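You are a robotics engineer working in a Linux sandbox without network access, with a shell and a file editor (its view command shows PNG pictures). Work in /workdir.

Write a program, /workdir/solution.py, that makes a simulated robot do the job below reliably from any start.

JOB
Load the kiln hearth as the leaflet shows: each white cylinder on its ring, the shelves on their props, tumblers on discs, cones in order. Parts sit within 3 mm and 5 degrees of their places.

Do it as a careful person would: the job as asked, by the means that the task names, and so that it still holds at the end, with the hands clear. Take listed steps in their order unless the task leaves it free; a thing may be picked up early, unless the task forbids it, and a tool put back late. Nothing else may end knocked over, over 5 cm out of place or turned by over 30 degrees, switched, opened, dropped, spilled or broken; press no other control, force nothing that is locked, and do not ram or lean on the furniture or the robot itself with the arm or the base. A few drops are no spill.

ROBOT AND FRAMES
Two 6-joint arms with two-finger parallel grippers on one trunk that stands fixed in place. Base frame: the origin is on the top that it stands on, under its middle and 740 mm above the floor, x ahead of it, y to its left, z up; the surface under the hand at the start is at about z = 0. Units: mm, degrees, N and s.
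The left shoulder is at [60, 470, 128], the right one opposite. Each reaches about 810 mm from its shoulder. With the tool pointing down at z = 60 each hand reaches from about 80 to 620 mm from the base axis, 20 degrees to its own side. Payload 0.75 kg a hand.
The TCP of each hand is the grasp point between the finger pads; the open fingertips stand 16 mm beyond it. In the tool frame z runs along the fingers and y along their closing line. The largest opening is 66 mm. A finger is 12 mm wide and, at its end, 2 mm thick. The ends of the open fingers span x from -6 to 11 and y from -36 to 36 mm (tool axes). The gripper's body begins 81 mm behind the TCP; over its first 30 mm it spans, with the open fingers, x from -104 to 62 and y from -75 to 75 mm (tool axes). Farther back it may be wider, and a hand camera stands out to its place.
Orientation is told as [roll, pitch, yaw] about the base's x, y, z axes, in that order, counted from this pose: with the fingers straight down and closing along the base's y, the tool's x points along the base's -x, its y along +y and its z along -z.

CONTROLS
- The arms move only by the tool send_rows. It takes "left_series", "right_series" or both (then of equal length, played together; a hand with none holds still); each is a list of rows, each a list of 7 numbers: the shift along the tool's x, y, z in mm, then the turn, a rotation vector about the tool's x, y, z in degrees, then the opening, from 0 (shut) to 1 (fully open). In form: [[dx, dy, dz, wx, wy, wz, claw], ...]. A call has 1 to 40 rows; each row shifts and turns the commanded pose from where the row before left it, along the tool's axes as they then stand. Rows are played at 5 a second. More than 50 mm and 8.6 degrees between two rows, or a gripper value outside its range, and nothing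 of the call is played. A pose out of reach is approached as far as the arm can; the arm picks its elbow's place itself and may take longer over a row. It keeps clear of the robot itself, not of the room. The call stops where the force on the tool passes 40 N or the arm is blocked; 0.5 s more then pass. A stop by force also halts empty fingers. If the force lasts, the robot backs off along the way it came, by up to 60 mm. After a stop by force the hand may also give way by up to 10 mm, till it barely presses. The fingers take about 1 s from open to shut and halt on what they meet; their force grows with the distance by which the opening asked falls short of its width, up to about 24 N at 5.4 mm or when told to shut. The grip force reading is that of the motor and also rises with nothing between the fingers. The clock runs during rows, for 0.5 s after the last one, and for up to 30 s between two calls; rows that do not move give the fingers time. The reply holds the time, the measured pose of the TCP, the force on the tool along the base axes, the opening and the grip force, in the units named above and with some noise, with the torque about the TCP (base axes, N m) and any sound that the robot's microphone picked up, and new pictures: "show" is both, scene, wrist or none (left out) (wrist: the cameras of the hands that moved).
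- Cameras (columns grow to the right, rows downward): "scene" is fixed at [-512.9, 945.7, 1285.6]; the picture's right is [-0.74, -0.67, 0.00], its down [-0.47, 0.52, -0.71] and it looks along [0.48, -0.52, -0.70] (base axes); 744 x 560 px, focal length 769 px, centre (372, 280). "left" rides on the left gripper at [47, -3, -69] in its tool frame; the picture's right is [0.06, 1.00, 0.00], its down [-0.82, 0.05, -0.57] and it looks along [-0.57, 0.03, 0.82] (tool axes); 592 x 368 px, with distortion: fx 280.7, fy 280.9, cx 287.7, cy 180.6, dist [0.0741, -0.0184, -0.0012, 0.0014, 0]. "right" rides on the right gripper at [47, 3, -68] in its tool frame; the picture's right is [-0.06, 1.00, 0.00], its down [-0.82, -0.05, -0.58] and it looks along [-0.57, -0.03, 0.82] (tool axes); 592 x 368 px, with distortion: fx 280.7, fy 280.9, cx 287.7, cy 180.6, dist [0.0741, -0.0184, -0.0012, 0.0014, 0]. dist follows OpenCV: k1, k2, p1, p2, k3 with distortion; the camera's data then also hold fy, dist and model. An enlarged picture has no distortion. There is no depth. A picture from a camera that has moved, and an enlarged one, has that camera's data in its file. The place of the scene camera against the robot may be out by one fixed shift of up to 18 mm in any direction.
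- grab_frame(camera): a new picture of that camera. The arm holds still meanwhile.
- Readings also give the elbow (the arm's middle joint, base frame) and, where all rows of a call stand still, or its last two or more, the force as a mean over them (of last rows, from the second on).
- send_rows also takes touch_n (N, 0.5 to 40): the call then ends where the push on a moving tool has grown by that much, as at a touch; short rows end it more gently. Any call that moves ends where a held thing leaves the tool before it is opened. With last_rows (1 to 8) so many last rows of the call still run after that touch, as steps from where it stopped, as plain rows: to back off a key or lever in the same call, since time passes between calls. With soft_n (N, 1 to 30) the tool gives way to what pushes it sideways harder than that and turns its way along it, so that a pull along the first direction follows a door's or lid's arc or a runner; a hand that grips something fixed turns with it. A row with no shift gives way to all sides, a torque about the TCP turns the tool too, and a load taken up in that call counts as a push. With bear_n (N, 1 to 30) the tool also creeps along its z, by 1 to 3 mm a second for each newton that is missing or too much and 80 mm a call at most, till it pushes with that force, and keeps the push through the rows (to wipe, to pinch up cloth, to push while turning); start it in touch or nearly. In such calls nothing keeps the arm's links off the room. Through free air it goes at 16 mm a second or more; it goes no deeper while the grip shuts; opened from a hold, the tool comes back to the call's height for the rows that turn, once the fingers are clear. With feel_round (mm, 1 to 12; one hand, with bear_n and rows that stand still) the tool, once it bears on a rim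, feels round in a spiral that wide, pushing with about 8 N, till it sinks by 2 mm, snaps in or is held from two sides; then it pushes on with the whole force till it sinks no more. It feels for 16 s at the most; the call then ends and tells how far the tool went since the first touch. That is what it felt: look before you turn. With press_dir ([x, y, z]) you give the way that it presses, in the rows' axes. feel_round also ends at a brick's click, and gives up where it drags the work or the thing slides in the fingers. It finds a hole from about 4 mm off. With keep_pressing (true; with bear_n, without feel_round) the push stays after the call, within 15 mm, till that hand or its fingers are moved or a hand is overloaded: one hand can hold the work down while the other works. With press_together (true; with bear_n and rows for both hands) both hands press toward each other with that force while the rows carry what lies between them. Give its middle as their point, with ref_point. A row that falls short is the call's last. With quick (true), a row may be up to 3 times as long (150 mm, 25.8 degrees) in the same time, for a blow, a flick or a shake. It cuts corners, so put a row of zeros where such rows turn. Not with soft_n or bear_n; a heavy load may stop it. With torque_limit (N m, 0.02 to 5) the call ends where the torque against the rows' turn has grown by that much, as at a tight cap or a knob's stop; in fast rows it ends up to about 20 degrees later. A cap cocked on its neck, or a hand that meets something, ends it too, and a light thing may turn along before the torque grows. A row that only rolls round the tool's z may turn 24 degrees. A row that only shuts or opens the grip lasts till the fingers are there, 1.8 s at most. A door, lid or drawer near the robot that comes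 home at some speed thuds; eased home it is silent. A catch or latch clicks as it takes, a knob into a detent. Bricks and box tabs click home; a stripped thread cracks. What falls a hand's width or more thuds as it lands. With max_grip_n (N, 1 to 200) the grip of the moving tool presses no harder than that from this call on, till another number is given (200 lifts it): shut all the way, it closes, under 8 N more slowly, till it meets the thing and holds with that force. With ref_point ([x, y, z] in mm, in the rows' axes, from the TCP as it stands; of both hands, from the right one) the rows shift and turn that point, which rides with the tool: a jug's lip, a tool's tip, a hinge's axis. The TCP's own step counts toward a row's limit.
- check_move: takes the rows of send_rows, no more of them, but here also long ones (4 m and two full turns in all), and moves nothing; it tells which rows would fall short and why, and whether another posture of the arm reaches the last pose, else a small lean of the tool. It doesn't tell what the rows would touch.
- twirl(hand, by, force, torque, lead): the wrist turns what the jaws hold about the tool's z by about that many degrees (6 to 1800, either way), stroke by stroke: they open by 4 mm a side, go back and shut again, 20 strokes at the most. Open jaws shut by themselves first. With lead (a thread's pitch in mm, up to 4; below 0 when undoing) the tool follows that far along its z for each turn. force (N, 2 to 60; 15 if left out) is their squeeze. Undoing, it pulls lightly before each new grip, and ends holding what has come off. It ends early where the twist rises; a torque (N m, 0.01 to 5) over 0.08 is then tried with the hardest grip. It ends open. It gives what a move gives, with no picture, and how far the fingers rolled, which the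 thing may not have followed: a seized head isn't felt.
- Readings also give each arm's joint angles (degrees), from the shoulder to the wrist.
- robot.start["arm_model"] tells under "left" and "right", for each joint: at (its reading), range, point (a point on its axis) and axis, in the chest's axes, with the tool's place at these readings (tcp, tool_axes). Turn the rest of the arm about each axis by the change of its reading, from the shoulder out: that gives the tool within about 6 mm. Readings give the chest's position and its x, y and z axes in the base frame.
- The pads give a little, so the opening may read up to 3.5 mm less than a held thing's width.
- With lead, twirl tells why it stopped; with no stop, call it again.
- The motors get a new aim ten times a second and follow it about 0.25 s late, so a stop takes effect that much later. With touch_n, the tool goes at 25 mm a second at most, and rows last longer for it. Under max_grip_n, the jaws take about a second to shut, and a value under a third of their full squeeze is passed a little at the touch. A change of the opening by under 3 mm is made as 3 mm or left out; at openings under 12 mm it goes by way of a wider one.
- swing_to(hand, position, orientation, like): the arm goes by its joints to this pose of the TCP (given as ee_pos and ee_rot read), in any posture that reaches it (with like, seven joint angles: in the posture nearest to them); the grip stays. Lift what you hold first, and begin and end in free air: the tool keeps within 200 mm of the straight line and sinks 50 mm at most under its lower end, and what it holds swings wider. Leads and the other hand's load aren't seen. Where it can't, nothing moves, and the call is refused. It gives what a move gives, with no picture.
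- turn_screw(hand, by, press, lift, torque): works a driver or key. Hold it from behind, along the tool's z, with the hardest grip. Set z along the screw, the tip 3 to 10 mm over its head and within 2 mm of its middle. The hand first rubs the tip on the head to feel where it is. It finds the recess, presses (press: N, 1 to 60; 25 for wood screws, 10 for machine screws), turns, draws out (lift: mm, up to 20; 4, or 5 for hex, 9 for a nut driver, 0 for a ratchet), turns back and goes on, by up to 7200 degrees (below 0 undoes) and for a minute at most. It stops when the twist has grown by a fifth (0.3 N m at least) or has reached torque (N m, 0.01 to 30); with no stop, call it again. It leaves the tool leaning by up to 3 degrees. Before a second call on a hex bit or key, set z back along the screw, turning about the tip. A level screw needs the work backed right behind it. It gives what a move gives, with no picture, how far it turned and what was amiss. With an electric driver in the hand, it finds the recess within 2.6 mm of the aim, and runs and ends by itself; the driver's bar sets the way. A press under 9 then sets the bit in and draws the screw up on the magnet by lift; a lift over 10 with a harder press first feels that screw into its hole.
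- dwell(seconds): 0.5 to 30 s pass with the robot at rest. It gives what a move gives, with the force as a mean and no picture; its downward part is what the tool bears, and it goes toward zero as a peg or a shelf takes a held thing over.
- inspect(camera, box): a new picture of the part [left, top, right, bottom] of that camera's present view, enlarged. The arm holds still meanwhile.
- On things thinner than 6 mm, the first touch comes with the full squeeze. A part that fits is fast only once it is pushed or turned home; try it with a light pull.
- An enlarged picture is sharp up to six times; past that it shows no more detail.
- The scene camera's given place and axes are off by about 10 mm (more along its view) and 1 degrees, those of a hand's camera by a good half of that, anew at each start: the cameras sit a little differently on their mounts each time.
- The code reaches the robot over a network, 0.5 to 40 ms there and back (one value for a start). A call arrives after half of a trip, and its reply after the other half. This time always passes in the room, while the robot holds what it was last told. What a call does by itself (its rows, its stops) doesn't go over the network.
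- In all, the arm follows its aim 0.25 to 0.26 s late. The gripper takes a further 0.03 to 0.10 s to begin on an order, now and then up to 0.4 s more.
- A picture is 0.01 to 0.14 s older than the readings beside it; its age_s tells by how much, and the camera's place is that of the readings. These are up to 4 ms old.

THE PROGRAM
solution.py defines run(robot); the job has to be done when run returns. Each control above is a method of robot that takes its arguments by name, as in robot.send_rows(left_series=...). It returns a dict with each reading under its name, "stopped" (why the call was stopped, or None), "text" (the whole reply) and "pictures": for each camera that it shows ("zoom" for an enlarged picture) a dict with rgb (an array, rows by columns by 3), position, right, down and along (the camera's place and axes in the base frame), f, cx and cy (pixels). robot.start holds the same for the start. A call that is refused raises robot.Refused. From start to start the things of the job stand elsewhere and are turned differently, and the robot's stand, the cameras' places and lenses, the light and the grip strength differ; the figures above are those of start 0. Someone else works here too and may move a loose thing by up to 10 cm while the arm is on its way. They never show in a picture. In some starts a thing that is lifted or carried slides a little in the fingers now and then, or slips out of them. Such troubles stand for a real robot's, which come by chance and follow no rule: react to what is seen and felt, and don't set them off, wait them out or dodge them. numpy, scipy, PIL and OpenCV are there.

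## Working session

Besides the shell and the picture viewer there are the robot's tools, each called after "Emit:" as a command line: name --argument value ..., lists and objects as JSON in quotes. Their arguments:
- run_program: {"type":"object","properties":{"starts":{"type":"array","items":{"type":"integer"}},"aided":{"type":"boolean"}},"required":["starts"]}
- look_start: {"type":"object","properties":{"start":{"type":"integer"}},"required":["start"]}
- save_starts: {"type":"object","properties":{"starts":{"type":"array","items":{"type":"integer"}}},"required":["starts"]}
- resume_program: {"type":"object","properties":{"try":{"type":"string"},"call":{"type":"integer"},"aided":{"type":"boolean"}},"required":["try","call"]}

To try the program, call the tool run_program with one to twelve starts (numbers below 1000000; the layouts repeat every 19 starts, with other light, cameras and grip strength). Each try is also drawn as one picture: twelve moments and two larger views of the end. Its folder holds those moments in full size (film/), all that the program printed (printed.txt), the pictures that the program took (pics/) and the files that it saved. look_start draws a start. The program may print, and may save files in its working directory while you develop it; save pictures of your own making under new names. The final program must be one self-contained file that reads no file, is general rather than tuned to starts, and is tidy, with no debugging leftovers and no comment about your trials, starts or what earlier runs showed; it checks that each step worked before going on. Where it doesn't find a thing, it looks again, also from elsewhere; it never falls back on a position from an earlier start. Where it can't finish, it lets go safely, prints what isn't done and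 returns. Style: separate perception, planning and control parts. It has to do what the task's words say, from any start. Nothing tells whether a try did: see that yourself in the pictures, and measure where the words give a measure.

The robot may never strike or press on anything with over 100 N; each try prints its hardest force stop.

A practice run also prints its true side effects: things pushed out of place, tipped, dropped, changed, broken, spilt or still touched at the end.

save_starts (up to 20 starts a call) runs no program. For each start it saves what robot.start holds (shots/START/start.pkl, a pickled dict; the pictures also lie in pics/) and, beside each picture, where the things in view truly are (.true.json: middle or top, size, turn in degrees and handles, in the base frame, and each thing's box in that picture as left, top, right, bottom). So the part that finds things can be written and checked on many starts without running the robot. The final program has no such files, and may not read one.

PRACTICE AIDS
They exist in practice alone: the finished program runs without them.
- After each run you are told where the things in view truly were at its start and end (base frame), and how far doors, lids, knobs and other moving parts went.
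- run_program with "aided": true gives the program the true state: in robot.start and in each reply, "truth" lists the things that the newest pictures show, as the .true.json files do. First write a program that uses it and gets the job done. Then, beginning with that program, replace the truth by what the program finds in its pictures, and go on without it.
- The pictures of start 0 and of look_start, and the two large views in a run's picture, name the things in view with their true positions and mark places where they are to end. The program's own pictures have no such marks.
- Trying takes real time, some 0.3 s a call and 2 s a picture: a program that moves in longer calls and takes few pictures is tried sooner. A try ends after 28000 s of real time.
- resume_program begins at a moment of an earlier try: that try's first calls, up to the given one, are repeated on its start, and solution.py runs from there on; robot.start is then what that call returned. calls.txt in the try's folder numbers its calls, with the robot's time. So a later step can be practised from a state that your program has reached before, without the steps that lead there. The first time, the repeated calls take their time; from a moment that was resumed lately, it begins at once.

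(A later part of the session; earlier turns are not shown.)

```bash
cd /workdir && cat src/a*.py src/b1*.py src/b2*.py
```

```text
"""Load the kiln hearth as the leaflet shows.

Sections: geometry, models of the things and of the robot, perception, planning, control, the job.
Lengths are in mm and angles in degrees. A pose is a 4 x 4 matrix; a twist is a shift followed by a
rotation vector, both along the base axes.
"""
import contextlib
import copy
import itertools
from dataclasses import dataclass
from functools import cached_property

import cv2
import numpy as np
from scipy.cluster.hierarchy import fcluster, linkage
from scipy.optimize import least_squares
from scipy.spatial import ConvexHull
from scipy.spatial.transform import Rotation

# ======================================================================================================
# Geometry
# ======================================================================================================

X, Y, Z = np.eye(3)
NEXT, PREVIOUS = np.array([[1, 2, 0], [2, 0, 1]])


def unit(v):
    v = np.asarray(v, float)
    return v / np.maximum(np.sqrt(dot(v, v)), 1e-12)[..., None]


def cross(a, b):
    return a.take(NEXT, -1) * b.take(PREVIOUS, -1) - a.take(PREVIOUS, -1) * b.take(NEXT, -1)


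def dot(a, b):
    return np.einsum("...i,...i->...", a, b)


def turn(rotation_vector):
    return cv2.Rodrigues(np.radians(np.asarray(rotation_vector, float)))[0]


def turn_vector(matrix):
    return Rotation.from_matrix(matrix).as_rotvec(degrees=True)


def angle_between(a, b):
    return np.degrees(np.arccos(np.clip(dot(unit(a), unit(b)), -1, 1)))


def make_pose(rotation=np.eye(3), position=(0, 0, 0)):
    pose = np.eye(4)
    pose[:3, :3], pose[:3, 3] = rotation, position
    return pose


def flat_pose(x, y, z, yaw=0.0):
    return make_pose(turn(Z * yaw), (x, y, z))


def yaw_of(pose):
    return np.degrees(np.arctan2(pose[1, 0] - pose[0, 1], pose[0, 0] + pose[1, 1]))


def inverse(pose):
    return make_pose(pose[:3, :3].T, -pose[:3, :3].T @ pose[:3, 3])


def transform(pose, points):
    return points @ pose[:3, :3].T + pose[:3, 3]


def transform_each(poses, points):
    return points @ np.swapaxes(poses[:, :3, :3], 1, 2) + poses[:, None, :3, 3]


def shifted(poses, shift):
    poses = poses.copy()
    poses[..., :3, 3] += shift
    return poses


def motion(twist, pivot):
    """The rigid motion that turns about the pivot and shifts it by the twist."""
    rotation = turn(twist[3:])
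    return make_pose(rotation, pivot + twist[:3] - rotation @ pivot)


def twist_between(start, end, pivot=None):
    """The twist about the pivot (the start's origin if none) that takes one pose to the other."""
    pivot = start[:3, 3] if pivot is None else pivot
    change = end @ inverse(start)
    return np.concatenate([transform(change, pivot) - pivot, turn_vector(change[:3, :3])])


def blend(start, end, share):
    return motion(twist_between(start, end) * share, start[:3, 3]) @ start


def straight_line(start, end, spacing=8.0):
    steps = int(np.linalg.norm(twist_between(start, end) * [1, 1, 1, 3, 3, 3]) / spacing) + 1
    return np.array([blend(start, end, share) for share in np.linspace(0, 1, steps + 1)])


def rectangle(size_x, size_y, x=0.0, y=0.0):
    return np.array([[1, -1], [1, 1], [-1, 1], [-1, -1]]) * [size_x / 2, size_y / 2] + [x, y]


def polygon(radius, corners, x=0.0, y=0.0):
    angles = np.arange(corners) * 2 * np.pi / corners
    return np.column_stack([np.cos(angles), np.sin(angles)]) * radius + [x, y]


def at_height(outline, z):
    return np.column_stack([outline, np.full(len(outline), float(z))])


def along(start, end, spacing):
    count = max(2, int(round(np.linalg.norm(end - start) / spacing)))
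    return start + np.outer((np.arange(count) + 0.5) / count, end - start)


class Solid:
    """A convex solid, as its corners and its faces' planes."""

    def __init__(self, corners):
        hull = ConvexHull(corners)
        self.corners = np.asarray(corners, float)[hull.vertices]
        self.planes = np.unique(hull.equations.round(5) + 0.0, axis=0)
        self.triangles = np.asarray(corners, float)[hull.simplices]
        self.centre = (self.corners.min(0) + self.corners.max(0)) / 2
        self.radius = np.linalg.norm(self.corners - self.centre, axis=1).max()

    def distance(self, points):
        return (points @ self.planes[:, :3].T + self.planes[:, 3]).max(-1)

    def blocks(self, points, eye, margin):
        """Which points the solid, grown by the margin, hides from the eye."""
        rays = eye - points
        near = np.linalg.norm(cross(unit(rays), self.centre - points), axis=1) < self.radius + 2 * abs(margin)
        hidden = np.zeros(len(points), bool)
        if near.any():
            outside = points[near] @ self.planes[:, :3].T + self.planes[:, 3] - margin
            rate = rays[near] @ self.planes[:, :3].T
            crossing = -outside / np.where(np.abs(rate) < 1e-9, 1e-9, rate)
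            enter = np.where(rate <= -1e-9, crossing, 0).max(1)
            leave = np.where(rate > -1e-9, crossing, 1).min(1)
            hidden[near] = np.maximum(enter, 0) < np.minimum(leave, 1)
        return hidden

    @cached_property
    def surface(self):
        """Points spread over the surface, closer together on small solids."""
        points, spacing = [], max(3.5, self.radius / 6)
        for a, b, c in self.triangles:
            steps = int(np.ceil(max(map(np.linalg.norm, (b - a, c - a, c - b))) / spacing * 2))
            i, j = np.triu_indices(steps + 1)
            points.append(a + np.outer(i / steps, b - a) + np.outer(1 - j / steps, c - a))
        points = np.vstack(points)
        _, first = np.unique(np.floor(points / spacing), axis=0, return_index=True)
        return np.vstack([self.corners, points[first]])


def block(low, high):
    return Solid(np.array(list(itertools.product(*zip(low, high))), float))


class Shape:
    """A thing's model: convex solids, and samples of the edges that a camera can see on it.

    A sample has a core point, a tangent, the normals of the two faces that meet there, the radius by which
    the edge is rounded, a weight, a mark and, where it is known, the direction towards its brighter side.
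    """

    def __init__(self, spacing=2.5):
        self.spacing = spacing
        self.solids = []
        self.samples = np.zeros((0, 18))

    def add_edge(self, core, tangent, face_a, face_b, radius=0.0, weight=1.0, bright=(0, 0, 0), mark=0):
        columns = [np.broadcast_to(v, core.shape) for v in (core, tangent, face_a, face_b, bright)]
        columns += [np.full((len(core), 1), float(v)) for v in (radius, weight, mark)]
        self.samples = np.vstack([self.samples, np.hstack(columns)])
        return self

    def add_prism(self, bottom, top, radii=0.0, weights=(0.5, 1.0, 1.0)):
        """A solid between two outlines; the radii and weights are those of its bottom, side and top edges."""
        self.solids.append(Solid(np.vstack([bottom, top])))
        axis = unit(cross(top[1] - top[0], top[2] - top[1]))
        walls = unit(cross(np.roll(bottom, -1, 0) - bottom, top - bottom))
        for i, wall in enumerate(walls):
            j = (i + 1) % len(walls)
            edges = ((bottom[i], bottom[j], -axis), (bottom[j], top[j], walls[j]), (top[i], top[j], axis))
            for (start, end, face), radius, weight in zip(edges, np.broadcast_to(radii, 3), weights):
                if weight:
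                    inward = (wall + face) / (1 + wall @ face)
                    core = along(start, end, self.spacing) - radius * inward
                    self.add_edge(core, unit(end - start), wall, face, radius, weight)
        return self

    def add_box(self, outline, low, high, radii=0.0, weights=(0.5, 1.0, 1.0)):
        return self.add_prism(at_height(outline, low), at_height(outline, high), radii, weights)

    def circle(self, radius, x, y, z):
        outward = at_height(polygon(1, int(2 * np.pi * radius / self.spacing)), 0)
        return outward * radius + [x, y, z], cross(Z, outward), outward

    def add_ring(self, radius, width, x, y, z):
        """A dark ring drawn on a level face."""
        for side in (1, -1):
            core, tangent, outward = self.circle(radius + side * width / 2, x, y, z)
            self.add_edge(core, tangent, Z, Z, bright=side * outward)
        return self

    def add_recess(self, outline, z, weight):
        """The mouth of a recess in a level face."""
        corners = at_height(outline, z)
        for start, end in zip(corners, np.roll(corners, -1, 0)):
            tangent = unit(end - start)
            self.add_edge(along(start, end, self.spacing), tangent, Z, Z, 0, weight, cross(tangent, Z))
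        return self

    @cached_property
    def corners(self):
        return np.vstack([solid.corners for solid in self.solids])

    @cached_property
    def bounds(self):
        """The centre and radius of a ball that holds the shape."""
        centre = (self.corners.min(0) + self.corners.max(0)) / 2
        return centre, np.linalg.norm(self.corners - centre, axis=1).max()

    def thinned(self, count):
        """The same shape with at most so many edge samples."""
        thin = copy.copy(self)
        thin.samples = self.samples[np.unique(np.linspace(0, len(self.samples) - 1, count).astype(int))]
        return thin

    def edges_seen_from(self, eye):
        """The samples as seen from one or many eyes in the shape's frame; those that face away have no weight."""
        core, tangent, face_a, face_b, bright = (self.samples[:, i:i + 3] for i in range(0, 15, 3))
        radius, weight, _ = self.samples[:, 15:].T
        sight = unit(eye[..., None, :] - core)
        a, b = dot(face_a, sight), dot(face_b, sight)
        across = unit(cross(np.broadcast_to(tangent, sight.shape), sight))
        middle = unit(face_a + face_b)
        outward = across * np.sign(dot(across, middle))[..., None]
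        outline, crease = a * b < 0, (a > 0.03) & (b > 0.03)
        points = core + radius[:, None] * np.where(outline[..., None], outward, unit(middle + 0.5 * outward))
        return points, tangent, bright, weight * np.where(outline, 1.0, np.where(radius > 0.7, 0.3, 1.0) * crease)


class Cylinder(Shape):
    """An upright cylinder about the origin with rounded foot and lip; a cup if its wall and floor are given."""

    LEFT, RIGHT, INSIDE = 1, -1, 2

    def __init__(self, radius, height, foot, lip, wall=0.0, floor=0.0):
        super().__init__()
        self.radius, self.bore, self.top = radius, radius - wall, height / 2
        self.solids = [Solid(np.vstack([at_height(polygon(radius, 20), z) for z in (-self.top, self.top)]))]
        core, tangent, outward = self.circle(radius - foot, 0, 0, foot - self.top)
        self.add_edge(core, tangent, outward, -Z, foot, 0.7)
        core, tangent, outward = self.circle(radius - lip, 0, 0, self.top - lip)
        self.add_edge(core, tangent, outward, Z, lip)
        for mark in (self.LEFT, self.RIGHT):
            self.add_edge(along(Z * (foot - self.top), Z * (self.top - lip), self.spacing), Z, Z, Z, mark=mark)
        if wall:
            core, tangent, outward = self.circle(self.bore + lip, 0, 0, self.top - lip)
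            self.add_edge(core, tangent, -outward, Z, lip)
            core, tangent, outward = self.circle(self.bore, 0, 0, floor - self.top)
            self.add_edge(core, tangent, -outward, Z, weight=0.7, mark=self.INSIDE)

    def edges_seen_from(self, eye):
        points, tangent, bright, weight = super().edges_seen_from(eye)
        core, mark, eye = self.samples[:, :3], self.samples[:, 17], eye[..., None, :]
        radial = unit(eye * [1, 1, 0])
        cosine = np.minimum(self.radius / np.maximum(dot(radial, eye), 1e-6), 1)[..., None]
        sides = core + self.radius * (cosine * radial + mark[:, None] * np.sqrt(1 - cosine ** 2) * cross(Z, radial))
        at_mouth = core + (eye - core) * ((self.top - core[:, 2]) / np.maximum(eye[..., 2] - core[:, 2], 1))[..., None]
        through_mouth = np.linalg.norm(at_mouth[..., :2], axis=-1) < self.bore - 0.7
        weight = np.where(mark == self.INSIDE, weight * through_mouth, weight)
        is_side = np.abs(mark) == 1
        slant = np.clip(5 * (dot(radial, eye) - self.radius) / np.linalg.norm(eye, axis=-1), 0, 1)
        return np.where(is_side[:, None], sides, points), tangent, bright, np.where(is_side, slant, weight)


@dataclass(eq=False)
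class Body:
    """A shape at a pose."""
    shape: Shape
    pose: np.ndarray

    @property
    def position(self):
        return self.pose[:3, 3]

    @property
    def corners(self):
        return transform(self.pose, self.shape.corners)

    def hides(self, points, eye, margin):
        centre, radius = self.shape.bounds
        centre, middle = transform(self.pose, centre), points.mean(0) if len(points) else eye
        nearest = eye + (middle - eye) * np.clip((centre - eye) @ (middle - eye) / (dot(middle - eye, middle - eye) + 1), 0, 1)
        if np.linalg.norm(centre - nearest) > radius + np.abs(points - middle).max(initial=0) * 1.8 + 2 * abs(margin):
            return np.zeros(len(points), bool)
        local = inverse(self.pose)
        points, eye = transform(local, points), transform(local, eye)
        return np.any([solid.blocks(points, eye, margin) for solid in self.shape.solids], axis=0)

    def distance(self, points):
        points = transform(inverse(self.pose), points)
        return np.min([solid.distance(points) for solid in self.shape.solids], axis=0)


# ======================================================================================================
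# Models: the robot
# ======================================================================================================

SIDES = {"left": 1, "right": -1}
WIDEST = 66.0          # the gripper's largest opening
FINGERTIP = 16.0       # how far the fingertips stand beyond the TCP
WRIST = 200.0          # from the wrist's centre to the TCP
UPPER_ARM, FOREARM, ELBOW_CRANK = np.hypot(60, 300), 300.0, np.degrees(np.arctan2(60, 300))
JOINT_STEPS = np.array([[0, 0, 0], [0, 0, 0], [60, 0, 300], [200, 0, 0], [100, 0, 0], [105, 0, 0]], float)
JOINT_AXES = (2, 1, 1, 0, 1, 0)
FLANGE = make_pose(turn(Y * 90), X * 95)
USABLE_JOINTS = np.array([[-110, -85, 26, -115, 14, -165], [73, 64, 165, 115, 118, 165]], float)
PARKS = np.array([[waist, lean, bend, 0, 105, 0] for lean, bend in ((-45, 115), (-25, 95)) for waist in (0, 20, -20, 40)], float)


def shoulder(side):
    return np.array([60.0, 470.0 * side, 128.0])


def axis_turns(axis, angles):
    """Poses that turn about a coordinate axis."""
    i, j = (axis + 1) % 3, (axis + 2) % 3
    poses = np.tile(np.eye(4), (*np.shape(angles), 1, 1))
    poses[..., i, i] = poses[..., j, j] = np.cos(np.radians(angles))
    poses[..., j, i] = np.sin(np.radians(angles))
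    poses[..., i, j] = -poses[..., j, i]
    return poses


def joint_signs(side):
    return np.array([-side, 1, 1, -side, 1, -side])


def link_frames(side, joints):
    """The poses of the six links and of the tool, for one or many rows of joint angles."""
    angles = joints * joint_signs(side) - [0, 0, 90, 0, 0, 0]
    frames = [make_pose(position=shoulder(side))]
    for index, (axis, step) in enumerate(zip(JOINT_AXES, JOINT_STEPS)):
        link = axis_turns(axis, angles[..., index])
        link[..., :3, 3] = step
        frames.append(frames[-1] @ link)
    return np.stack([*frames[1:], frames[-1] @ FLANGE], axis=-3)


def solve_joints(side, tools):
    """The joint angles, elbow up and wrist bent down, for one or many tool poses; NaN where out of reach."""
    x, y, z = np.moveaxis(tools[..., :3, 3] - WRIST * tools[..., :3, 2] - shoulder(side), -1, 0)
    cosine = (x * x + y * y + z * z - UPPER_ARM ** 2 - FOREARM ** 2) / (2 * UPPER_ARM * FOREARM)
    bend = np.arccos(np.where(np.abs(cosine) < 1, cosine, np.nan))
    lean = np.arctan2(np.hypot(x, y), z) - np.arctan2(FOREARM * np.sin(bend), UPPER_ARM + FOREARM * cosine)
    waist, lean, bend = np.degrees([np.arctan2(y, x), lean, bend])
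    forearm = axis_turns(2, waist) @ axis_turns(1, lean + bend - 90)
    wrist = np.swapaxes(forearm[..., :3, :3], -1, -2) @ tools[..., :3, :3] @ FLANGE[:3, :3].T
    twist, pitch, roll = np.degrees([np.arctan2(wrist[..., 1, 0], -wrist[..., 2, 0]),
                                     np.arccos(np.clip(wrist[..., 0, 0], -1, 1)),
                                     np.arctan2(wrist[..., 0, 1], wrist[..., 0, 2])])
    return np.stack([waist, lean - ELBOW_CRANK, bend + ELBOW_CRANK, twist, pitch, roll], -1) * joint_signs(side)


def joint_room(joints):
    """The least angle that any joint has left within its usable range; negative outside of it."""
    room = np.minimum(joints - USABLE_JOINTS[0], USABLE_JOINTS[1] - joints).min(-1)
    return np.nan_to_num(room, nan=-90.0)


class ArmModel:
    """Where an arm's tool and camera truly are, given the angles that its motors read.

    The errors are: six joint offsets, six joint sags, the base's twist and the camera mount's twist.
    """

    SPREAD = np.array([3] * 6 + [0.01, 0.5, 0.5, 0.5, 0.5, 0.01] + [4, 4, 3, 0.5, 0.5, 0.5] + [5] * 3 + [0.7] * 3)

    def __init__(self, side, mount, errors=np.zeros(24)):
        self.side, self.given_mount, self.errors = side, mount, errors
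        self.base = motion(errors[12:18], shoulder(side) * [1, 1, 0])
        self.mount = mount @ motion(errors[18:], np.zeros(3))

    def moved(self, shift):
        """The same model with a correction in the base frame."""
        model = copy.copy(self)
        model.base = shift @ self.base
        return model

    def offsets(self, joints):
        frames = link_frames(self.side, joints)
        axes = np.stack([frames[..., i, :3, axis] for i, axis in enumerate(JOINT_AXES)], -2)
        weight = frames[..., 6:, :3, 3] - 110 * frames[..., 6:, :3, 2]
        levers = cross(weight - frames[..., :6, :3, 3], -Z)
        return self.errors[:6] + self.errors[6:12] * dot(axes, levers) * joint_signs(self.side) / 400

    def frames(self, joints):
        return self.base @ link_frames(self.side, joints + self.offsets(joints))

    def tool(self, joints):
        return self.frames(joints)[..., 6, :, :]

    def camera(self, joints):
        return self.tool(joints) @ self.mount

    def rough_joints(self, tools):
        return solve_joints(self.side, inverse(self.base) @ tools) - self.errors[:6]

    def joints(self, tools):
        true = solve_joints(self.side, inverse(self.base) @ tools)
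        return true - self.offsets(true - self.offsets(true))


def solids_shape(*solids):
    shape = Shape()
    shape.solids = list(solids)
    return shape


def finger_section(z, x_from, x_to, inner, outer):
    return [[x, y, z] for x in (x_from, x_to) for y in (inner, outer)]


FINGER = solids_shape(
    Solid(finger_section(16, -3, 6, 0, 2.5) + finger_section(-8, -14, 17, 1, 13)),
    Solid(finger_section(-8, -14, 17, 1, 13) + finger_section(-50, -34, 38, 3, 31)),
    block((-36, -8, -81), (40, 31, -50)))
OTHER_FINGER = solids_shape(*(Solid(solid.corners * [1, -1, 1]) for solid in FINGER.solids))
PALM = solids_shape(block((-42, -76, -112), (42, 76, -80)), block((38, -16, -92), (66, 16, -60)),
                    block((-106, -26, -158), (-40, 26, -100)), block((-45, -32, -170), (30, 32, -110)))
LINKS = {1: solids_shape(block((-24, -36, 110), (24, 36, 325)), block((0, -48, 272), (88, 48, 328))),
         2: solids_shape(block((-25, -48, -24), (70, 48, 24)), block((70, -24, -20), (205, 24, 20))),
         3: solids_shape(block((-5, -40, -26), (125, 40, 26))),
         4: solids_shape(block((-20, -36, -30), (75, 36, 62)))}
PEDESTAL = solids_shape(Solid(np.vstack([at_height(polygon(112, 16), z) for z in (0, 22)])),
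                        Solid(np.vstack([at_height(polygon(78, 16), z) for z in (0, 82)])),
                        Solid(np.vstack([at_height(polygon(60, 12), z) for z in (0, 170)])),
                        block((-200, -55, 0), (0, 55, 72)))
MAST = solids_shape(Solid(np.vstack([at_height(polygon(48, 16), z) for z in (0, 40)])),
                    Solid(np.vstack([at_height(polygon(38, 12), z) for z in (0, 110)])),
                    Solid(np.vstack([at_height(polygon(26, 8), 80), at_height(polygon(26, 8, -160), 520)])),
                    block((-190, -70, 500), (-40, 70, 780)))
STAND = [Body(PEDESTAL, make_pose(position=shoulder(side) * [1, 1, 0])) for side in SIDES.values()]
STAND.append(Body(MAST, np.eye(4)))


def finger_bodies(tool, opening):
    return [Body(FINGER, tool @ make_pose(position=Y * opening / 2)),
            Body(OTHER_FINGER, tool @ make_pose(position=-Y * opening / 2))]


def arm_bodies(frames, opening):
    """An arm's links, palm and fingers."""
    links = [Body(shape, frames[..., index, :, :]) for index, shape in LINKS.items()]
    return [*links, Body(PALM, frames[..., 6, :, :]), *finger_bodies(frames[..., 6, :, :], opening)]


# ======================================================================================================
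# Models: the things of the job, and the leaflet's plan
# ======================================================================================================

HEARTH_TOP, POCKET_DEPTH = 46.0, 5.0
RINGS = {"wide": (31, 43, 0), "narrow": (21, -43, 40), "medium": (26, -43, -34)}
POCKETS = [(x, y) for x in (43, -43) for y in (94, -94)]
BOARD_TOP, SLAT_TOP = 9.0, 17.0
SOCKETS, SOCKET_DEPTH = (34, 0, -34), 8.0
CONE_RADII = (10.4, 3.95)


def hearth_shape():
    """The hearth; its x points to the rear, its origin lies on the table under the plate's middle."""
    shape = Shape(3.0).add_box(rectangle(176, 250), 26, HEARTH_TOP, 0, (0, 1, 1))
    for radius, x, y in RINGS.values():
        shape.add_ring(radius, 1.8, x, y, HEARTH_TOP)
    for x, y in POCKETS:
        shape.add_recess(rectangle(58.5, 30.4, x, y), HEARTH_TOP, 0.5)
    shape.solids += [block((-90, -127, 0), (90, 127, 26)), block((-120, -50, 5), (-90, 50, 22))]
    return shape


def plaque_shape():
    shape = Shape(2.0).add_box(rectangle(30, 100), -7, 7)
    for y in SOCKETS:
        shape.add_recess(polygon(12.45, 3, 0, y), 7, 1.0)
    return shape


def tile_shape():
    shape = Shape(2.0).add_box(rectangle(34, 36), -35, -31, 0.7, (0.3, 0.3, 1))
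    shape.add_box(rectangle(6.5, 36), -31, -14.5, 0.7, (0, 0.3, 0))
    return shape.add_box(rectangle(7, 36), -14.5, 15, 0.7)


def shelf_shape():
    shape = Shape(4.0).add_box(rectangle(58, 226), -5, 5)
    shape.samples[np.abs(shape.samples[:, 3]) > 0.5, 16] *= 3   # the short edges alone fix it lengthwise
    return shape


def cone_shape():
    base, top = (at_height(polygon(radius, 3), z) for radius, z in zip(CONE_RADII, (-30, 30)))
    return Shape(2.0).add_prism(base, top, 0, (0.7, 1, 1))


def board_shape(with_rack):
    shape = Shape(5.0).add_box(rectangle(290, 260), 0, BOARD_TOP, 0.8, (0.3, 0, 1))
    if with_rack:
        shape.add_box(rectangle(34, 124, -116, -60), BOARD_TOP, 17, 0, (0.3, 0, 1))
    else:
        for y in (80, -80):
            shape.add_box(rectangle(160, 12, 58, y), BOARD_TOP, SLAT_TOP, 0, (0, 0, 0.3))
    return shape


def leaflet_shape():
    """The leaflet on its stand; the origin is the middle of its lower edge."""
    side = np.array([[0, 0, 0], [188, 0, 0], [166, 0, 252]], float)
    shape = solids_shape(Solid(np.vstack([side + Y * 210, side - Y * 210])))
    corners = [side[0] + Y * 210, side[0] - Y * 210, side[2] - Y * 210, side[2] + Y * 210]
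    face = unit(cross(corners[1] - corners[0], corners[2] - corners[1]))
    for start, end in zip(corners, corners[1:] + corners[:1]):
        tangent = unit(end - start)
        shape.add_edge(along(start, end, 6.0), tangent, face, face, bright=cross(face, tangent))
    return shape


HEARTH = hearth_shape()
BOARDS = {1: board_shape(False), -1: board_shape(True)}
LEAFLET = leaflet_shape()
TABLETOP = Shape(8.0).add_box(rectangle(800, 1400), -30, 0, 0, (0, 0, 1))
WALLS = solids_shape(block((400, -900, 0), (600, 900, 1200)), block((-600, -900, 0), (600, -700, 1200)))
GROUND = Body(solids_shape(block((-2000, -2000, -100), (2000, 2000, 0))), np.eye(4))


@dataclass(eq=False)
class Kind:
    """A kind of part, in the frame in which it is loaded: z up, x to the hearth's rear."""
    name: str
    shape: Shape
    tint: tuple            # log(red / green) and log(blue / green), less those of the grey table
    turns: int             # it looks the same after 1 / turns of a turn about its z; 0 for a round part
    rests: tuple = (-Z,)   # the directions that can point down when it lies at rest, the usual one first
    flips: bool = False    # it looks the same upside down
    mottle: float = 0.0    # how far its tint varies from spot to spot

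    @cached_property
    def symmetries(self):
        count = self.turns or 24
        spins = [make_pose(turn(Z * 360 * i / count)) for i in range(count)]
        return np.array(spins + [spin @ make_pose(turn(X * 180)) for spin in spins if self.flips])

    @cached_property
    def mass_centre(self):
        grid = np.array(list(itertools.product(*np.linspace(self.shape.corners.min(0), self.shape.corners.max(0), 24).T)))
        return Z * grid[Body(self.shape, np.eye(4)).distance(grid) < 0.01, 2].mean()

    def resting(self, down, x, y, level, yaw):
        """The pose in which it lies on a level with the given direction down."""
        axis = cross(down, -Z) if abs(down[2]) < 0.999 else X
        rotation = turn(Z * yaw) @ turn(unit(axis) * angle_between(down, -Z))
        return make_pose(rotation, (x, y, level + (self.shape.corners @ down).max()))

    def yaws(self, down, step):
        """The yaws at which it looks different, when it lies with the given direction down."""
        same = sum(angle_between(symmetry[:3, :3] @ down, down) < 1 for symmetry in self.symmetries)
        return np.linspace(0, 360 / same, 1 if same > 6 else int(np.ceil(360 / same / step)), endpoint=False)


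def leaning(towards, angle):
    """The direction that points down in a part that leans by the angle."""
    return np.sin(np.radians(angle)) * towards - np.cos(np.radians(angle)) * Z


def cup(name, diameter, height, tint):
    return Kind(name, Cylinder(diameter / 2, height, 2.0, 1.7, 3.3, 6.5), tint, 0, (-Z, X, Z))


def cone(name, tint):
    return Kind(name, cone_shape(), tint, 3, (-Z, unit([-60, 0, 3.22]), leaning(-X, 25), leaning(-X, 55)))


WHITE = (0.04, -0.02)
WIDE = cup("wide cylinder", 56, 48, WHITE)
MEDIUM = cup("medium cylinder", 46, 54, WHITE)
NARROW = cup("narrow cylinder", 36, 60, WHITE)
GREEN = cup("green tumbler", 42, 52, (-0.21, -0.15))
BLUE = cup("blue tumbler", 42, 52, (-0.24, 0.34))
PROP = Kind("prop", Shape().add_box(rectangle(54, 26), -37.5, 37.5, (1.6, 0, 1.6)), (0.21, -0.31), 2,
            (-Z, Y, leaning(Y, 22), leaning(X, 16), X), True)
SHELF = Kind("shelf", shelf_shape(), (0.04, -0.15), 2, (-Z, Z), True, 0.08)
DISC = Kind("disc", Cylinder(26, 8, 1.0, 1.0), (0.52, -0.31), 0, flips=True)
PLAQUE = Kind("plaque", plaque_shape(), (0.01, 0.02), 1, (-Z, X, -X, Z))
TILE = Kind("tile", tile_shape(), (0.47, -0.18), 2, (-Z, unit([46, 0, 13.5]), Y))
YELLOW = cone("yellow cone", (0.12, -0.76))
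PINK = cone("pink cone", (0.43, 0.11))
PURPLE = cone("purple cone", (0.22, 0.47))
KINDS = [WIDE, MEDIUM, NARROW, GREEN, BLUE, PROP, SHELF, DISC, PLAQUE, TILE, YELLOW, PINK, PURPLE]
COUNTS = {kind: {PROP: 4, SHELF: 2, DISC: 2}.get(kind, 1) for kind in KINDS}


@dataclass(eq=False)
class Part(Body):
    """A body of a kind."""
    kind: Kind = None


def part(kind, pose):
    return Part(kind.shape, pose, kind)


@dataclass(eq=False)
class Slot:
    """A place in the leaflet: its pose in the hearth's frame, and the places that it rests on."""
    name: str
    kind: Kind
    pose: np.ndarray
    bases: tuple = ()
    depth: float = 0.0   # of the recess that it goes into


def leaflet_plan():
    """The places in the order of the leaflet's steps."""
    def slot(name, kind, x, y, level, bases=(), depth=0.0):
        return Slot(name, kind, kind.resting(-Z, x, y, level - depth, 0), tuple(bases), depth)

    def top(base):
        return transform(base.pose, base.kind.shape.corners)[:, 2].max()

    rows, sides = {"rear": 43, "front": -43}, {"left": 1, "right": -1}
    cups = [slot(kind.name, kind, *RINGS[ring][1:], HEARTH_TOP)
            for ring, kind in (("narrow", NARROW), ("wide", WIDE), ("medium", MEDIUM))]
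    props = {(row, side): slot(f"{row} {side} prop", PROP, x, 94 * sides[side], HEARTH_TOP, (), POCKET_DEPTH)
             for side in ("right", "left") for row, x in rows.items()}
    rear, front = (slot(f"{row} shelf", SHELF, x, 0, top(props[row, "left"]), [props[row, side] for side in sides])
                   for row, x in rows.items())
    discs = [slot(f"{side} disc", DISC, 43, 55 * sign, top(rear), [rear]) for side, sign in sides.items()]
    tumblers = [slot(kind.name, kind, *disc.pose[:2, 3], top(disc), [disc]) for kind, disc in zip((GREEN, BLUE), discs)]
    plaque = slot("plaque", PLAQUE, -43, 40, top(front), [front])
    tile = slot("tile", TILE, -43, -65, top(front), [front])
    cones = [slot(kind.name, kind, -43, 40 + y, top(plaque), [plaque], SOCKET_DEPTH)
             for kind, y in zip((YELLOW, PINK, PURPLE), SOCKETS)]
    return [*cups, *props.values(), rear, front, *discs, *tumblers, plaque, tile, *cones]


PLAN = leaflet_plan()
```

```bash
cd /workdir && cat src/c_vision.py src/d1*.py
```

```text
# ======================================================================================================
# Perception: pictures and the fitting of models to their edges
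# ======================================================================================================

FAINT_EDGE = 0.022     # change of colour per pixel, as a share of the brightness, at which an edge begins to count
TENSOR_UNIT = np.float32(2e-6)
EDGE_ERROR = 0.9       # pixels; generous, since the errors of neighbouring samples are alike


def camera_pose(picture):
    left, _, right = np.linalg.svd(np.column_stack([picture["right"], picture["down"], picture["along"]]))
    return make_pose(left @ right, picture["position"])


def sample(image, pixels):
    """The image's values at rows of pixels."""
    return cv2.remap(image, pixels.astype(np.float32), None, cv2.INTER_LINEAR, borderMode=cv2.BORDER_CONSTANT)


class View:
    """An undistorted picture with its camera's pose and the robot's own bodies that may block it."""

    def __init__(self, picture, pose, blockers=(), neutral=(0.0, 0.0)):
        self.rgb = np.asarray(picture["rgb"], np.uint8)
        self.focal = float(picture["f"])
        self.centre = np.array([picture["cx"], picture["cy"]]) - 0.5
        self.size = np.array(self.rgb.shape[1::-1])
        self.pose = pose
        self.blockers = list(blockers)
        self.neutral = np.array(neutral)
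        colour = cv2.GaussianBlur(self.rgb.astype(np.float32), (0, 0), 0.8)
        self.grey = cv2.cvtColor(colour, cv2.COLOR_RGB2GRAY).astype(np.uint8)
        level = 8 * (cv2.blur(self.grey.astype(np.float32), (7, 7)) + 40)[..., None]
        dx, dy = (cv2.Sobel(colour, cv2.CV_32F, *order) / level for order in ((1, 0), (0, 1)))
        tensor = cv2.GaussianBlur(np.dstack([dot(dx, dx), dot(dx, dy), dot(dy, dy)]), (0, 0), 0.8)
        largest = np.maximum(np.maximum(tensor[..., :1], tensor[..., 2:]) / TENSOR_UNIT / 32000, 1)
        self.tensor = np.round(tensor / TENSOR_UNIT / largest).astype(np.int16)
        self.blanked = np.zeros_like(self.grey)
        self.charts = {}

    @property
    def eye(self):
        return self.pose[:3, 3]

    def move(self, pose):
        """Correct a hand camera's pose; the fingers go along."""
        shift, self.pose = pose @ inverse(self.pose), pose
        self.blockers = [Body(body.shape, shift @ body.pose) for body in self.blockers]

    @cached_property
    def clear(self):
        """A coarse map of the picture: 1 where the robot does not block it."""
        columns, rows = (np.linspace(0, size, size // 6, endpoint=False) + 3 for size in self.size)
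        pixels = np.stack(np.meshgrid(columns, rows), -1)
        ground = self.on_level(pixels.reshape(-1, 2), 0.0)
        blocked = np.any([body.hides(ground, self.eye, 1.5) for body in self.blockers] + [ground[:, 0] > 1e4], axis=0)
        return (~blocked).reshape(pixels.shape[:2]).astype(np.float32)

    def project(self, points):
        """Pixels and depths of points."""
        local = (points - self.eye) @ self.pose[:3, :3]
        return self.focal * local[..., :2] / np.maximum(local[..., 2:], 1.0) + self.centre, local[..., 2]

    def rays(self, pixels):
        flat = (np.asarray(pixels, float) - self.centre) / self.focal
        return np.concatenate([flat, np.ones_like(flat[..., :1])], -1) @ self.pose[:3, :3].T

    def on_level(self, pixels, z):
        rays = self.rays(pixels)
        return self.eye + rays * ((z - self.eye[2]) / np.minimum(rays[..., 2:], -1e-3))

    def contains(self, points, border=3):
        pixels, depth = self.project(points)
        return (depth > 20) & np.all((pixels > border) & (pixels < self.size - 1 - border), axis=-1)

    def open_to(self, points, others):
        """Like sees, but quick and rough for many points near the table."""
        seen = self.contains(points)
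        cells = (self.project(points[seen])[0] / self.size * self.clear.shape[::-1]).astype(int)
        seen[seen] = self.clear[cells[:, 1], cells[:, 0]] > 0
        for body in others:
            seen[seen] = ~body.hides(points[seen], self.eye, 0.0)
        return seen

    def sees(self, points, others=(), margin=1.0):
        seen = self.contains(points)
        for body in [*self.blockers, *others]:
            if seen.any():
                seen[seen] = ~body.hides(points[seen] + 2.5 * margin * unit(self.eye - points[seen]), self.eye, margin)
        return seen

    def tints(self, points):
        """The colours at points in the picture, whatever their brightness and the camera's cast; NaN in glare."""
        columns, rows = np.round(self.project(points)[0]).astype(int).T
        rgb = sum(self.rgb[rows + i, columns + j].astype(np.float32) for i in (-1, 1) for j in (-1, 1))
        logs = np.log(rgb / 4 + 8)
        return np.where(rgb[:, 1:2] > 4 * 232, np.nan, logs[:, [0, 2]] - logs[:, [1]] - self.neutral)

    def edge_normals(self, points, tangents):
        """Pixels of edge points, the edges' normals in the picture, and the pixels moved per mm of shift."""
        pixels, depth = self.project(points)
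        step = unit(self.project(points + 0.1 * tangents)[0] - pixels)
        normals = step[..., ::-1] * [1, -1]
        inward = -dot(normals, pixels - self.centre)[..., None] / self.focal
        gain = np.concatenate([normals, inward], -1) * (self.focal / np.maximum(depth, 1.0))[..., None]
        return pixels, normals, gain @ self.pose[:3, :3].T

    def edge_strength(self, pixels, normals):
        """How strongly the colour changes along the normals (and not across them) at rows of pixels."""
        nx, ny = normals[:, :1], normals[:, 1:]
        xx, xy, yy = np.moveaxis(sample(self.tensor, pixels) * TENSOR_UNIT, -1, 0)
        across = nx * nx * xx + 2 * nx * ny * xy + ny * ny * yy
        return np.sqrt(np.maximum(4 * across - 3 * (xx + yy), 0))


@dataclass
class Edges:
    """Edge samples in the base frame."""
    points: np.ndarray
    tangents: np.ndarray
    bright: np.ndarray
    weights: np.ndarray


def visible_edges(view, bodies, others=(), shift=np.eye(4)):
    """The edge samples of the bodies, moved by the shift, that the view shows."""
    moved = [Body(body.shape, shift @ body.pose) for body in bodies]
    found = []
    for body in moved:
        eye = transform(inverse(body.pose), view.eye)
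        points, *directions, weights = body.shape.edges_seen_from(eye)
        keep = (weights > 0) & view.contains(transform(body.pose, points))
        if len(body.shape.solids) > 1 and keep.any():
            lifted = points[keep] + 0.5 * unit(eye - points[keep])
            keep[keep] = ~np.any([solid.blocks(lifted, eye, -0.8) for solid in body.shape.solids], axis=0)
        if keep.any():
            keep[keep] = view.sees(transform(body.pose, points[keep]), [*others, *(b for b in moved if b is not body)])
        found.append([transform(body.pose, points[keep]), *(d[keep] @ body.pose[:3, :3].T for d in directions),
                      weights[keep]])
    return Edges(*(np.concatenate(column) for column in zip(*found)))


def blank_edges(view, bodies, others):
    """Blank the edges of known bodies in a view, lest they be taken for those of a part in front of them."""
    for body in bodies:
        edges = visible_edges(view, [body], [other for other in [*bodies, *others] if other is not body])
        if len(edges.points):
            ends = edges.points[:, None] + edges.tangents[:, None] * [[-0.55], [0.55]] * body.shape.spacing
            pixels, depth = view.project(ends)
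            width = int(max(4.0, 0.8 * view.focal / depth.mean()))
            cv2.polylines(view.blanked, list(np.round(8 * pixels).astype(np.int32)), False, 1, width, shift=3)


def match_edges(view, edges, shift, reach):
    """For each sample: the pixels to the likeliest picture edge within the reach (mm), how sure it is, and its weight."""
    points, rotation = transform(shift, edges.points), shift[:3, :3]
    pixels, normals, gain = view.edge_normals(points, edges.tangents @ rotation.T)
    spread = np.clip(0.5 * reach * np.linalg.norm(gain, axis=1), 1.0, 30.0)[:, None]
    span = int(2 * spread.max()) + 2
    offsets = np.arange(-span, span + 1.0)
    rows = pixels[:, None] + offsets[:, None] * normals[:, None]
    strength = view.edge_strength(rows, normals)
    brighter = np.sign(dot(gain, edges.bright @ rotation.T))[:, None]
    before, middle, after = strength[:, :-2], strength[:, 1:-1], strength[:, 2:]
    peaks = (middle > before) & (middle >= after) & (np.abs(offsets[1:-1]) < 2 * spread + 1)
    grey = sample(view.grey, rows).astype(float)
    free = sample(view.blanked, rows) == 0
    peaks &= (brighter * (grey[:, 2:] - grey[:, :-2]) >= 0) & free[:, 1:-1]
    rating = peaks * middle ** 0.7 * np.exp(-0.5 * (offsets[1:-1] / spread) ** 2)
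    best = np.arange(len(points)), rating.argmax(1)
    curve = np.minimum(before[best] - 2 * middle[best] + after[best], -1e-9)
    distance = offsets[1:-1][best[1]] + np.clip(0.5 * (before[best] - after[best]) / curve, -0.5, 0.5)
    sure = peaks[best] * middle[best] ** 2 / (middle[best] ** 2 + FAINT_EDGE ** 2)
    return points, gain, distance, sure, spread[:, 0], edges.weights * free[:, span]


@dataclass
class Fit:
    """The motion that brings models onto the pictures, and how well the pictures bear it out."""
    shift: np.ndarray
    pivot: np.ndarray
    information: np.ndarray
    evidence: float   # the weight of the edge samples that were found in the pictures
    expected: float   # the weight of those that should show

    @property
    def support(self):
        return self.evidence / max(self.expected, 1e-6)

    @property
    def merit(self):
        """The evidence for the models, less that against them."""
        return self.evidence - 0.35 * self.expected


def register(views, bodies, pivot, spread, reach, others=(), start=np.eye(4), play=0.2):
    """Find the rigid motion of the bodies that best lays their edges on those in the views.

    The spread says how far the motion may be expected to go: six standard deviations or their covariance.
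    The play says by how many mm the views and the models may disagree.
    """
    spread = np.asarray(spread, float)
    prior = np.diag(spread ** -2.0) if spread.ndim == 1 else np.linalg.inv(spread)
    twist = twist_between(np.eye(4), start, pivot)
    reaches = [reach * 0.6 ** i for i in range(12) if reach * 0.6 ** i > 3 * play] + [3 * play, 2.5 * play]
    for stage, reach in enumerate(reaches):
        shift = motion(twist, pivot)
        if stage in (0, len(reaches) // 2):
            seen = [(view, visible_edges(view, bodies, others, shift)) for view in views]
            seen, seen_at = [(view, edges) for view, edges in seen if len(edges.points)], inverse(shift)
        if not seen:
            return Fit(start, pivot, np.zeros((6, 6)), 0.0, 0.0)
        matches = [match_edges(view, edges, shift @ seen_at, reach) for view, edges in seen]
        points, gain, distance, sure, width, weights = (np.concatenate(column) for column in zip(*matches))
        jacobian = np.hstack([gain, np.radians(cross(points - pivot - twist[:3], gain))])
        noise = np.maximum(EDGE_ERROR, play * np.linalg.norm(gain, axis=1))
        step = np.zeros(6)
        for narrowing in (1.5, 0.8, 0.6, 0.5):
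            miss = (distance - jacobian @ step) / np.maximum(narrowing * width, 0.7)
            trust = weights * sure / (1 + miss ** 2) ** 2 / noise ** 2
            information = jacobian.T @ (jacobian * trust[:, None])
            step = np.linalg.solve(information + prior, jacobian.T @ (trust * distance) - prior @ twist)
        twist = np.concatenate([twist[:3] + step[:3], turn_vector(turn(step[3:]) @ turn(twist[3:]))])
    agree = weights * sure * np.exp(-0.5 * ((distance - jacobian @ step) / (1.2 * noise)) ** 2)
    return Fit(motion(twist, pivot), pivot, information, agree.sum(), weights.sum())


DIRECTIONS = 12


def edge_chart(view, cell):
    """Per edge direction and cell of pixels: how far the picture speaks for (+) or against (-) an edge there."""
    if "powers" not in view.charts:
        angles = np.arange(DIRECTIONS) * np.pi / DIRECTIONS
        mixes = np.column_stack([8 * np.cos(angles) ** 2 - 7, 8 * np.sin(2 * angles), 8 * np.sin(angles) ** 2 - 7])
        view.charts["powers"] = [cv2.transform(view.tensor, mix[None]) for mix in mixes]
    if cell not in view.charts:
        layers = []
        for power in view.charts["powers"]:
            power = cv2.dilate(power, np.ones((cell, cell), np.uint8), anchor=(0, 0))[::cell, ::cell]
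            power = np.maximum(power, 0) * TENSOR_UNIT
            layer = power / (power + FAINT_EDGE ** 2)
            layer = np.maximum(layer, 0.6 * cv2.dilate(layer, np.ones((3, 3), np.uint8)))
            layers.append(layer - 0.6 * cv2.blur(layer, (11, 11)) - 0.2)
        chart = np.array(layers)
        chart *= 100 * cv2.resize(view.clear, chart.shape[:0:-1], interpolation=cv2.INTER_AREA)
        view.charts[cell] = np.pad(np.round(chart).astype(np.int8), ((0, 0), (1, 1), (1, 1)))
    return view.charts[cell]


def rate_poses(view, shape, poses, offsets, step):
    """The evidence in one view for the shape at each pose (rows) moved by each offset (columns)."""
    rotations, positions = poses[:, :3, :3], poses[:, :3, 3]
    depth = view.project(positions.mean(0))[1]
    if depth < 40:
        return np.zeros((len(poses), len(offsets)))
    cell = int(np.clip(round(step * view.focal / depth), 2, 24))
    chart = edge_chart(view, cell)
    eyes = np.einsum("kji,kj->ki", rotations, view.eye - positions)
    points, tangents, _, weights = shape.edges_seen_from(eyes)
    strongest = np.argsort(-weights, axis=1, kind="stable")[:, :int((weights > 0).sum(1).max())]
    weights = np.take_along_axis(weights, strongest, 1).astype(np.float32)
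    points = np.take_along_axis(points, strongest[..., None], 1) @ rotations.transpose(0, 2, 1) + positions[:, None]
    normals = view.edge_normals(points, tangents[strongest] @ rotations.transpose(0, 2, 1))[1]
    layer = np.round(np.arctan2(normals[..., 1], normals[..., 0]) / np.pi * DIRECTIONS).astype(np.int32) % DIRECTIONS
    local = ((points - view.eye) @ view.pose[:3, :3]).astype(np.float32)
    moves = (offsets @ view.pose[:3, :3]).astype(np.float32)
    origin = ((view.centre + 0.5) / cell + 1).astype(np.float32)
    _, height, width = chart.shape
    ratings = np.empty((len(poses), len(offsets)))
    batch = max(1, 100000 // (len(offsets) * local.shape[1]))
    for first in range(0, len(poses), batch):
        rows = slice(first, first + batch)
        x, y, z = (local[rows, None, :, i] + moves[:, i, None] for i in range(3))
        scale = np.float32(view.focal / cell) / np.maximum(z, 10)
        column = np.clip(x * scale + origin[0], 0, width - 1).astype(np.int32)
        row = np.clip(y * scale + origin[1], 0, height - 1).astype(np.int32)
        found = chart.ravel()[(layer[rows, None] * height + row) * width + column]
        ratings[rows] = (found.astype(np.float32) @ weights[rows, :, None])[..., 0] / 100
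    return ratings


# ======================================================================================================
# Perception: the cameras, and their calibration on the hearth
# ======================================================================================================

class Camera:
    """Takes enlarged pictures, which are free of distortion, around given points."""

    def __init__(self, robot, name):
        self.robot, self.name = robot, name
        picture = robot.start["pictures"][name]
        self.size = np.array(picture["rgb"].shape[1::-1], float)
        self.focal, self.centre = picture["f"], np.array([picture["cx"], picture["cy"]])
        self.radial = picture.get("dist", (0, 0))[:2]
        self.neutral = np.zeros(2)

    def box_around(self, points, padding):
        local = transform(inverse(self.pose), points)
        flat = np.clip(local[:, :2] / np.maximum(local[:, 2:], 1), -1.2, 1.2)
        square = dot(flat, flat)[:, None]
        pixels = self.centre + self.focal * flat * (1 + self.radial[0] * square + self.radial[1] * square ** 2)
        pixels = np.clip(pixels, 0, self.size)
        share = np.clip(((np.ptp(pixels, axis=0) * padding + 10) / self.size).max(), 1 / 6, 1)
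        corner = np.clip((pixels.min(0) + pixels.max(0) - share * self.size) / 2, 0, (1 - share) * self.size)
        return np.concatenate([corner, corner + share * self.size])

    def picture(self, box):
        return self.robot.inspect(camera=self.name, box=[int(round(v)) for v in box])["pictures"]["zoom"]

    def view(self, points, padding=1.1):
        return self.view_of_box(self.box_around(points, padding))

    def tiles(self, split):
        """The whole picture as split x split enlarged views."""
        size = self.size / split
        return [self.view_of_box([*size * (i, j), *size * (i + 1, j + 1)]) for i in range(split) for j in range(split)]


class SceneCamera(Camera):
    def __init__(self, robot, arms):
        super().__init__(robot, "scene")
        self.arms = arms
        self.given = self.pose = camera_pose(robot.start["pictures"]["scene"])

    def view_of_box(self, box):
        picture = self.picture(box)
        blockers = STAND + [body for arm in self.arms for body in arm.bodies()]
        return View(picture, self.pose @ inverse(self.given) @ camera_pose(picture), blockers, self.neutral)


class WristCamera(Camera):
    def __init__(self, robot, arm):
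        super().__init__(robot, arm.hand)
        self.arm = arm

    @property
    def pose(self):
        return self.arm.model.camera(self.arm.joints)

    def view_of_box(self, box):
        arm, picture = self.arm, self.picture(box)
        arm.joints = solve_joints(arm.side, camera_pose(picture) @ inverse(arm.model.given_mount))
        fingers = [Body(solids_shape(*body.shape.solids[:2]), body.pose) for body in arm.bodies()[-2:]]
        return View(picture, self.pose, fingers + STAND, self.neutral)


def level_grid(centre, half_x, half_y, step):
    xs, ys = ((np.arange(-int(half / step), int(half / step) + 1) + round(middle / step)) * step
              for middle, half in zip(centre, (half_x, half_y)))
    return np.stack(np.meshgrid(xs, ys, [0.0]), -1).reshape(-1, 3)


def best_ratings(ratings, offsets, count, apart):
    """Row and column of the best ratings whose offsets lie apart from each other."""
    rows, best = ratings.argmax(0), ratings.max(0)
    chosen = []
    while len(chosen) < count and best.max() > 0:
        column = best.argmax()
        chosen.append((rows[column], column))
        best = np.where(np.linalg.norm(offsets - offsets[column], axis=1) < apart, -1, best)
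    return chosen


def find_hearth(view, others=()):
    """Look all over the middle of the table; returns the hearth's pose as the view has it, and its support."""
    centre, step = np.array([340.0, 0, 0]), 8.0
    poses = np.array([flat_pose(*centre, yaw) for yaw in np.arange(-40, 41, 4)])
    offsets = level_grid((0, 0), 220, 300, step)
    ratings = rate_poses(view, HEARTH.thinned(260), poses, offsets, step)
    found = [(np.eye(4), 0.0)]
    for row, column in best_ratings(ratings, offsets, 6, 14):
        pose = shifted(poses[row], offsets[column])
        fit = register([view], [Body(HEARTH, pose)], pose[:3, 3], (20, 20, 15, 2, 2, 4), 9, others)
        found.append((fit.shift @ pose, fit.support * min(1.0, fit.evidence / 200)))
    return max(found, key=lambda entry: entry[1])


@dataclass
class Sighting:
    """Where a camera was in the hearth's frame, and the whitening of that measure's error about the hearth."""
    camera: np.ndarray
    whitening: np.ndarray
    joints: np.ndarray = None


def sight_hearth(view, hearth, others=()):
    """Measure the camera against the hearth; the view's own pose may be off by several degrees."""
    sweep = itertools.product(np.arange(-8, 8.1), np.arange(-8, 8.1), (-6, -3, 0, 3, 6))
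    shifts = np.array([motion(np.concatenate([[0, 0, 0], view.pose[:3, :3] @ v]), view.eye) for v in sweep])
    step = np.linalg.norm(view.eye - hearth.position) * np.radians(0.9)
    ratings = rate_poses(view, hearth.shape.thinned(300), shifts @ hearth.pose, np.zeros((1, 3)), step)[:, 0]

    def best_from(starts, reach):
        return max((register([view], [hearth], hearth.position, (40, 40, 40, 5, 5, 5), reach, others, start)
                    for start in starts), key=lambda f: f.evidence)

    fit = best_from(shifts[np.argsort(-ratings)[:4]], 1.6 * step)
    if fit.evidence > 100:   # a slightly wrong tilt can fit nearly as well as the right one
        covariance = np.linalg.inv(fit.information)
        tilts = [sign * covariance[axis] / covariance[axis, axis] ** 0.5 for axis in (3, 4) for sign in (12, -12)]
        fit = best_from([fit.shift, *(motion(tilt, hearth.position) @ fit.shift for tilt in tilts)], 0.1 * step)
    if fit.support < 0.55 or fit.evidence < 200:
        return None
    covariance = np.linalg.inv(fit.information) + np.diag([0.15] * 3 + [0.05] * 3) ** 2
    return Sighting(inverse(fit.shift @ hearth.pose) @ view.pose, np.linalg.cholesky(np.linalg.inv(covariance)).T)


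def calibrate(models, sightings, hearth_pose):
    """The arm models and the hearth's level pose that explain each arm's sightings best."""
    level = np.array([*hearth_pose[:2, 3], yaw_of(hearth_pose)])
    spread = np.concatenate([ArmModel.SPREAD] * len(models) + [[60, 60, 6]])

    def unpack(values):
        errors = np.split(values[:-3] * spread[:-3], len(models))
        x, y, yaw = level + values[-3:] * spread[-3:]
        return [ArmModel(m.side, m.given_mount, e) for m, e in zip(models, errors)], flat_pose(x, y, 0, yaw)

    def misses(values):
        trial_models, hearth = unpack(values)
        rows = []
        for model, seen in zip(trial_models, sightings):
            cameras = model.camera(np.reshape([s.joints for s in seen], (-1, 6)))
            rows += [s.whitening @ twist_between(camera, hearth @ s.camera, hearth[:3, 3])
                     for camera, s in zip(cameras, seen)]
        return np.array(rows)

    values = np.concatenate([m.errors for m in models] + [np.zeros(3)]) / spread
    trust = np.ones((sum(map(len, sightings)), 1))
    for power in (0.5, 0.5, 0.5, 1, 1):
        now = misses(values)
        jacobian = np.array([((misses(values + 1e-3 * axis) - now) * 1e3 * trust).ravel()
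                             for axis in np.eye(len(values))]).T
        step = np.linalg.solve(jacobian.T @ jacobian + np.eye(len(values)),
                               -jacobian.T @ (now * trust).ravel() - values)
        values = values + step
        trust = (1 + (misses(values) ** 2).mean(1, keepdims=True) / 4) ** -power
    return unpack(values)


def place_scene_camera(camera, sighting, hearth):
    """The scene camera's pose, from its sighting of the hearth and from where it is said to be."""
    seen = hearth.pose @ sighting.camera

    def misses(twist):
        pose = motion(twist, camera.given[:3, 3]) @ camera.given
        return np.concatenate([sighting.whitening @ twist_between(pose, seen, hearth.position),
                               twist / [15, 15, 15, 1.2, 1.2, 1.2]])

    return motion(least_squares(misses, np.zeros(6), diff_step=1e-4).x, camera.given[:3, 3]) @ camera.given
```

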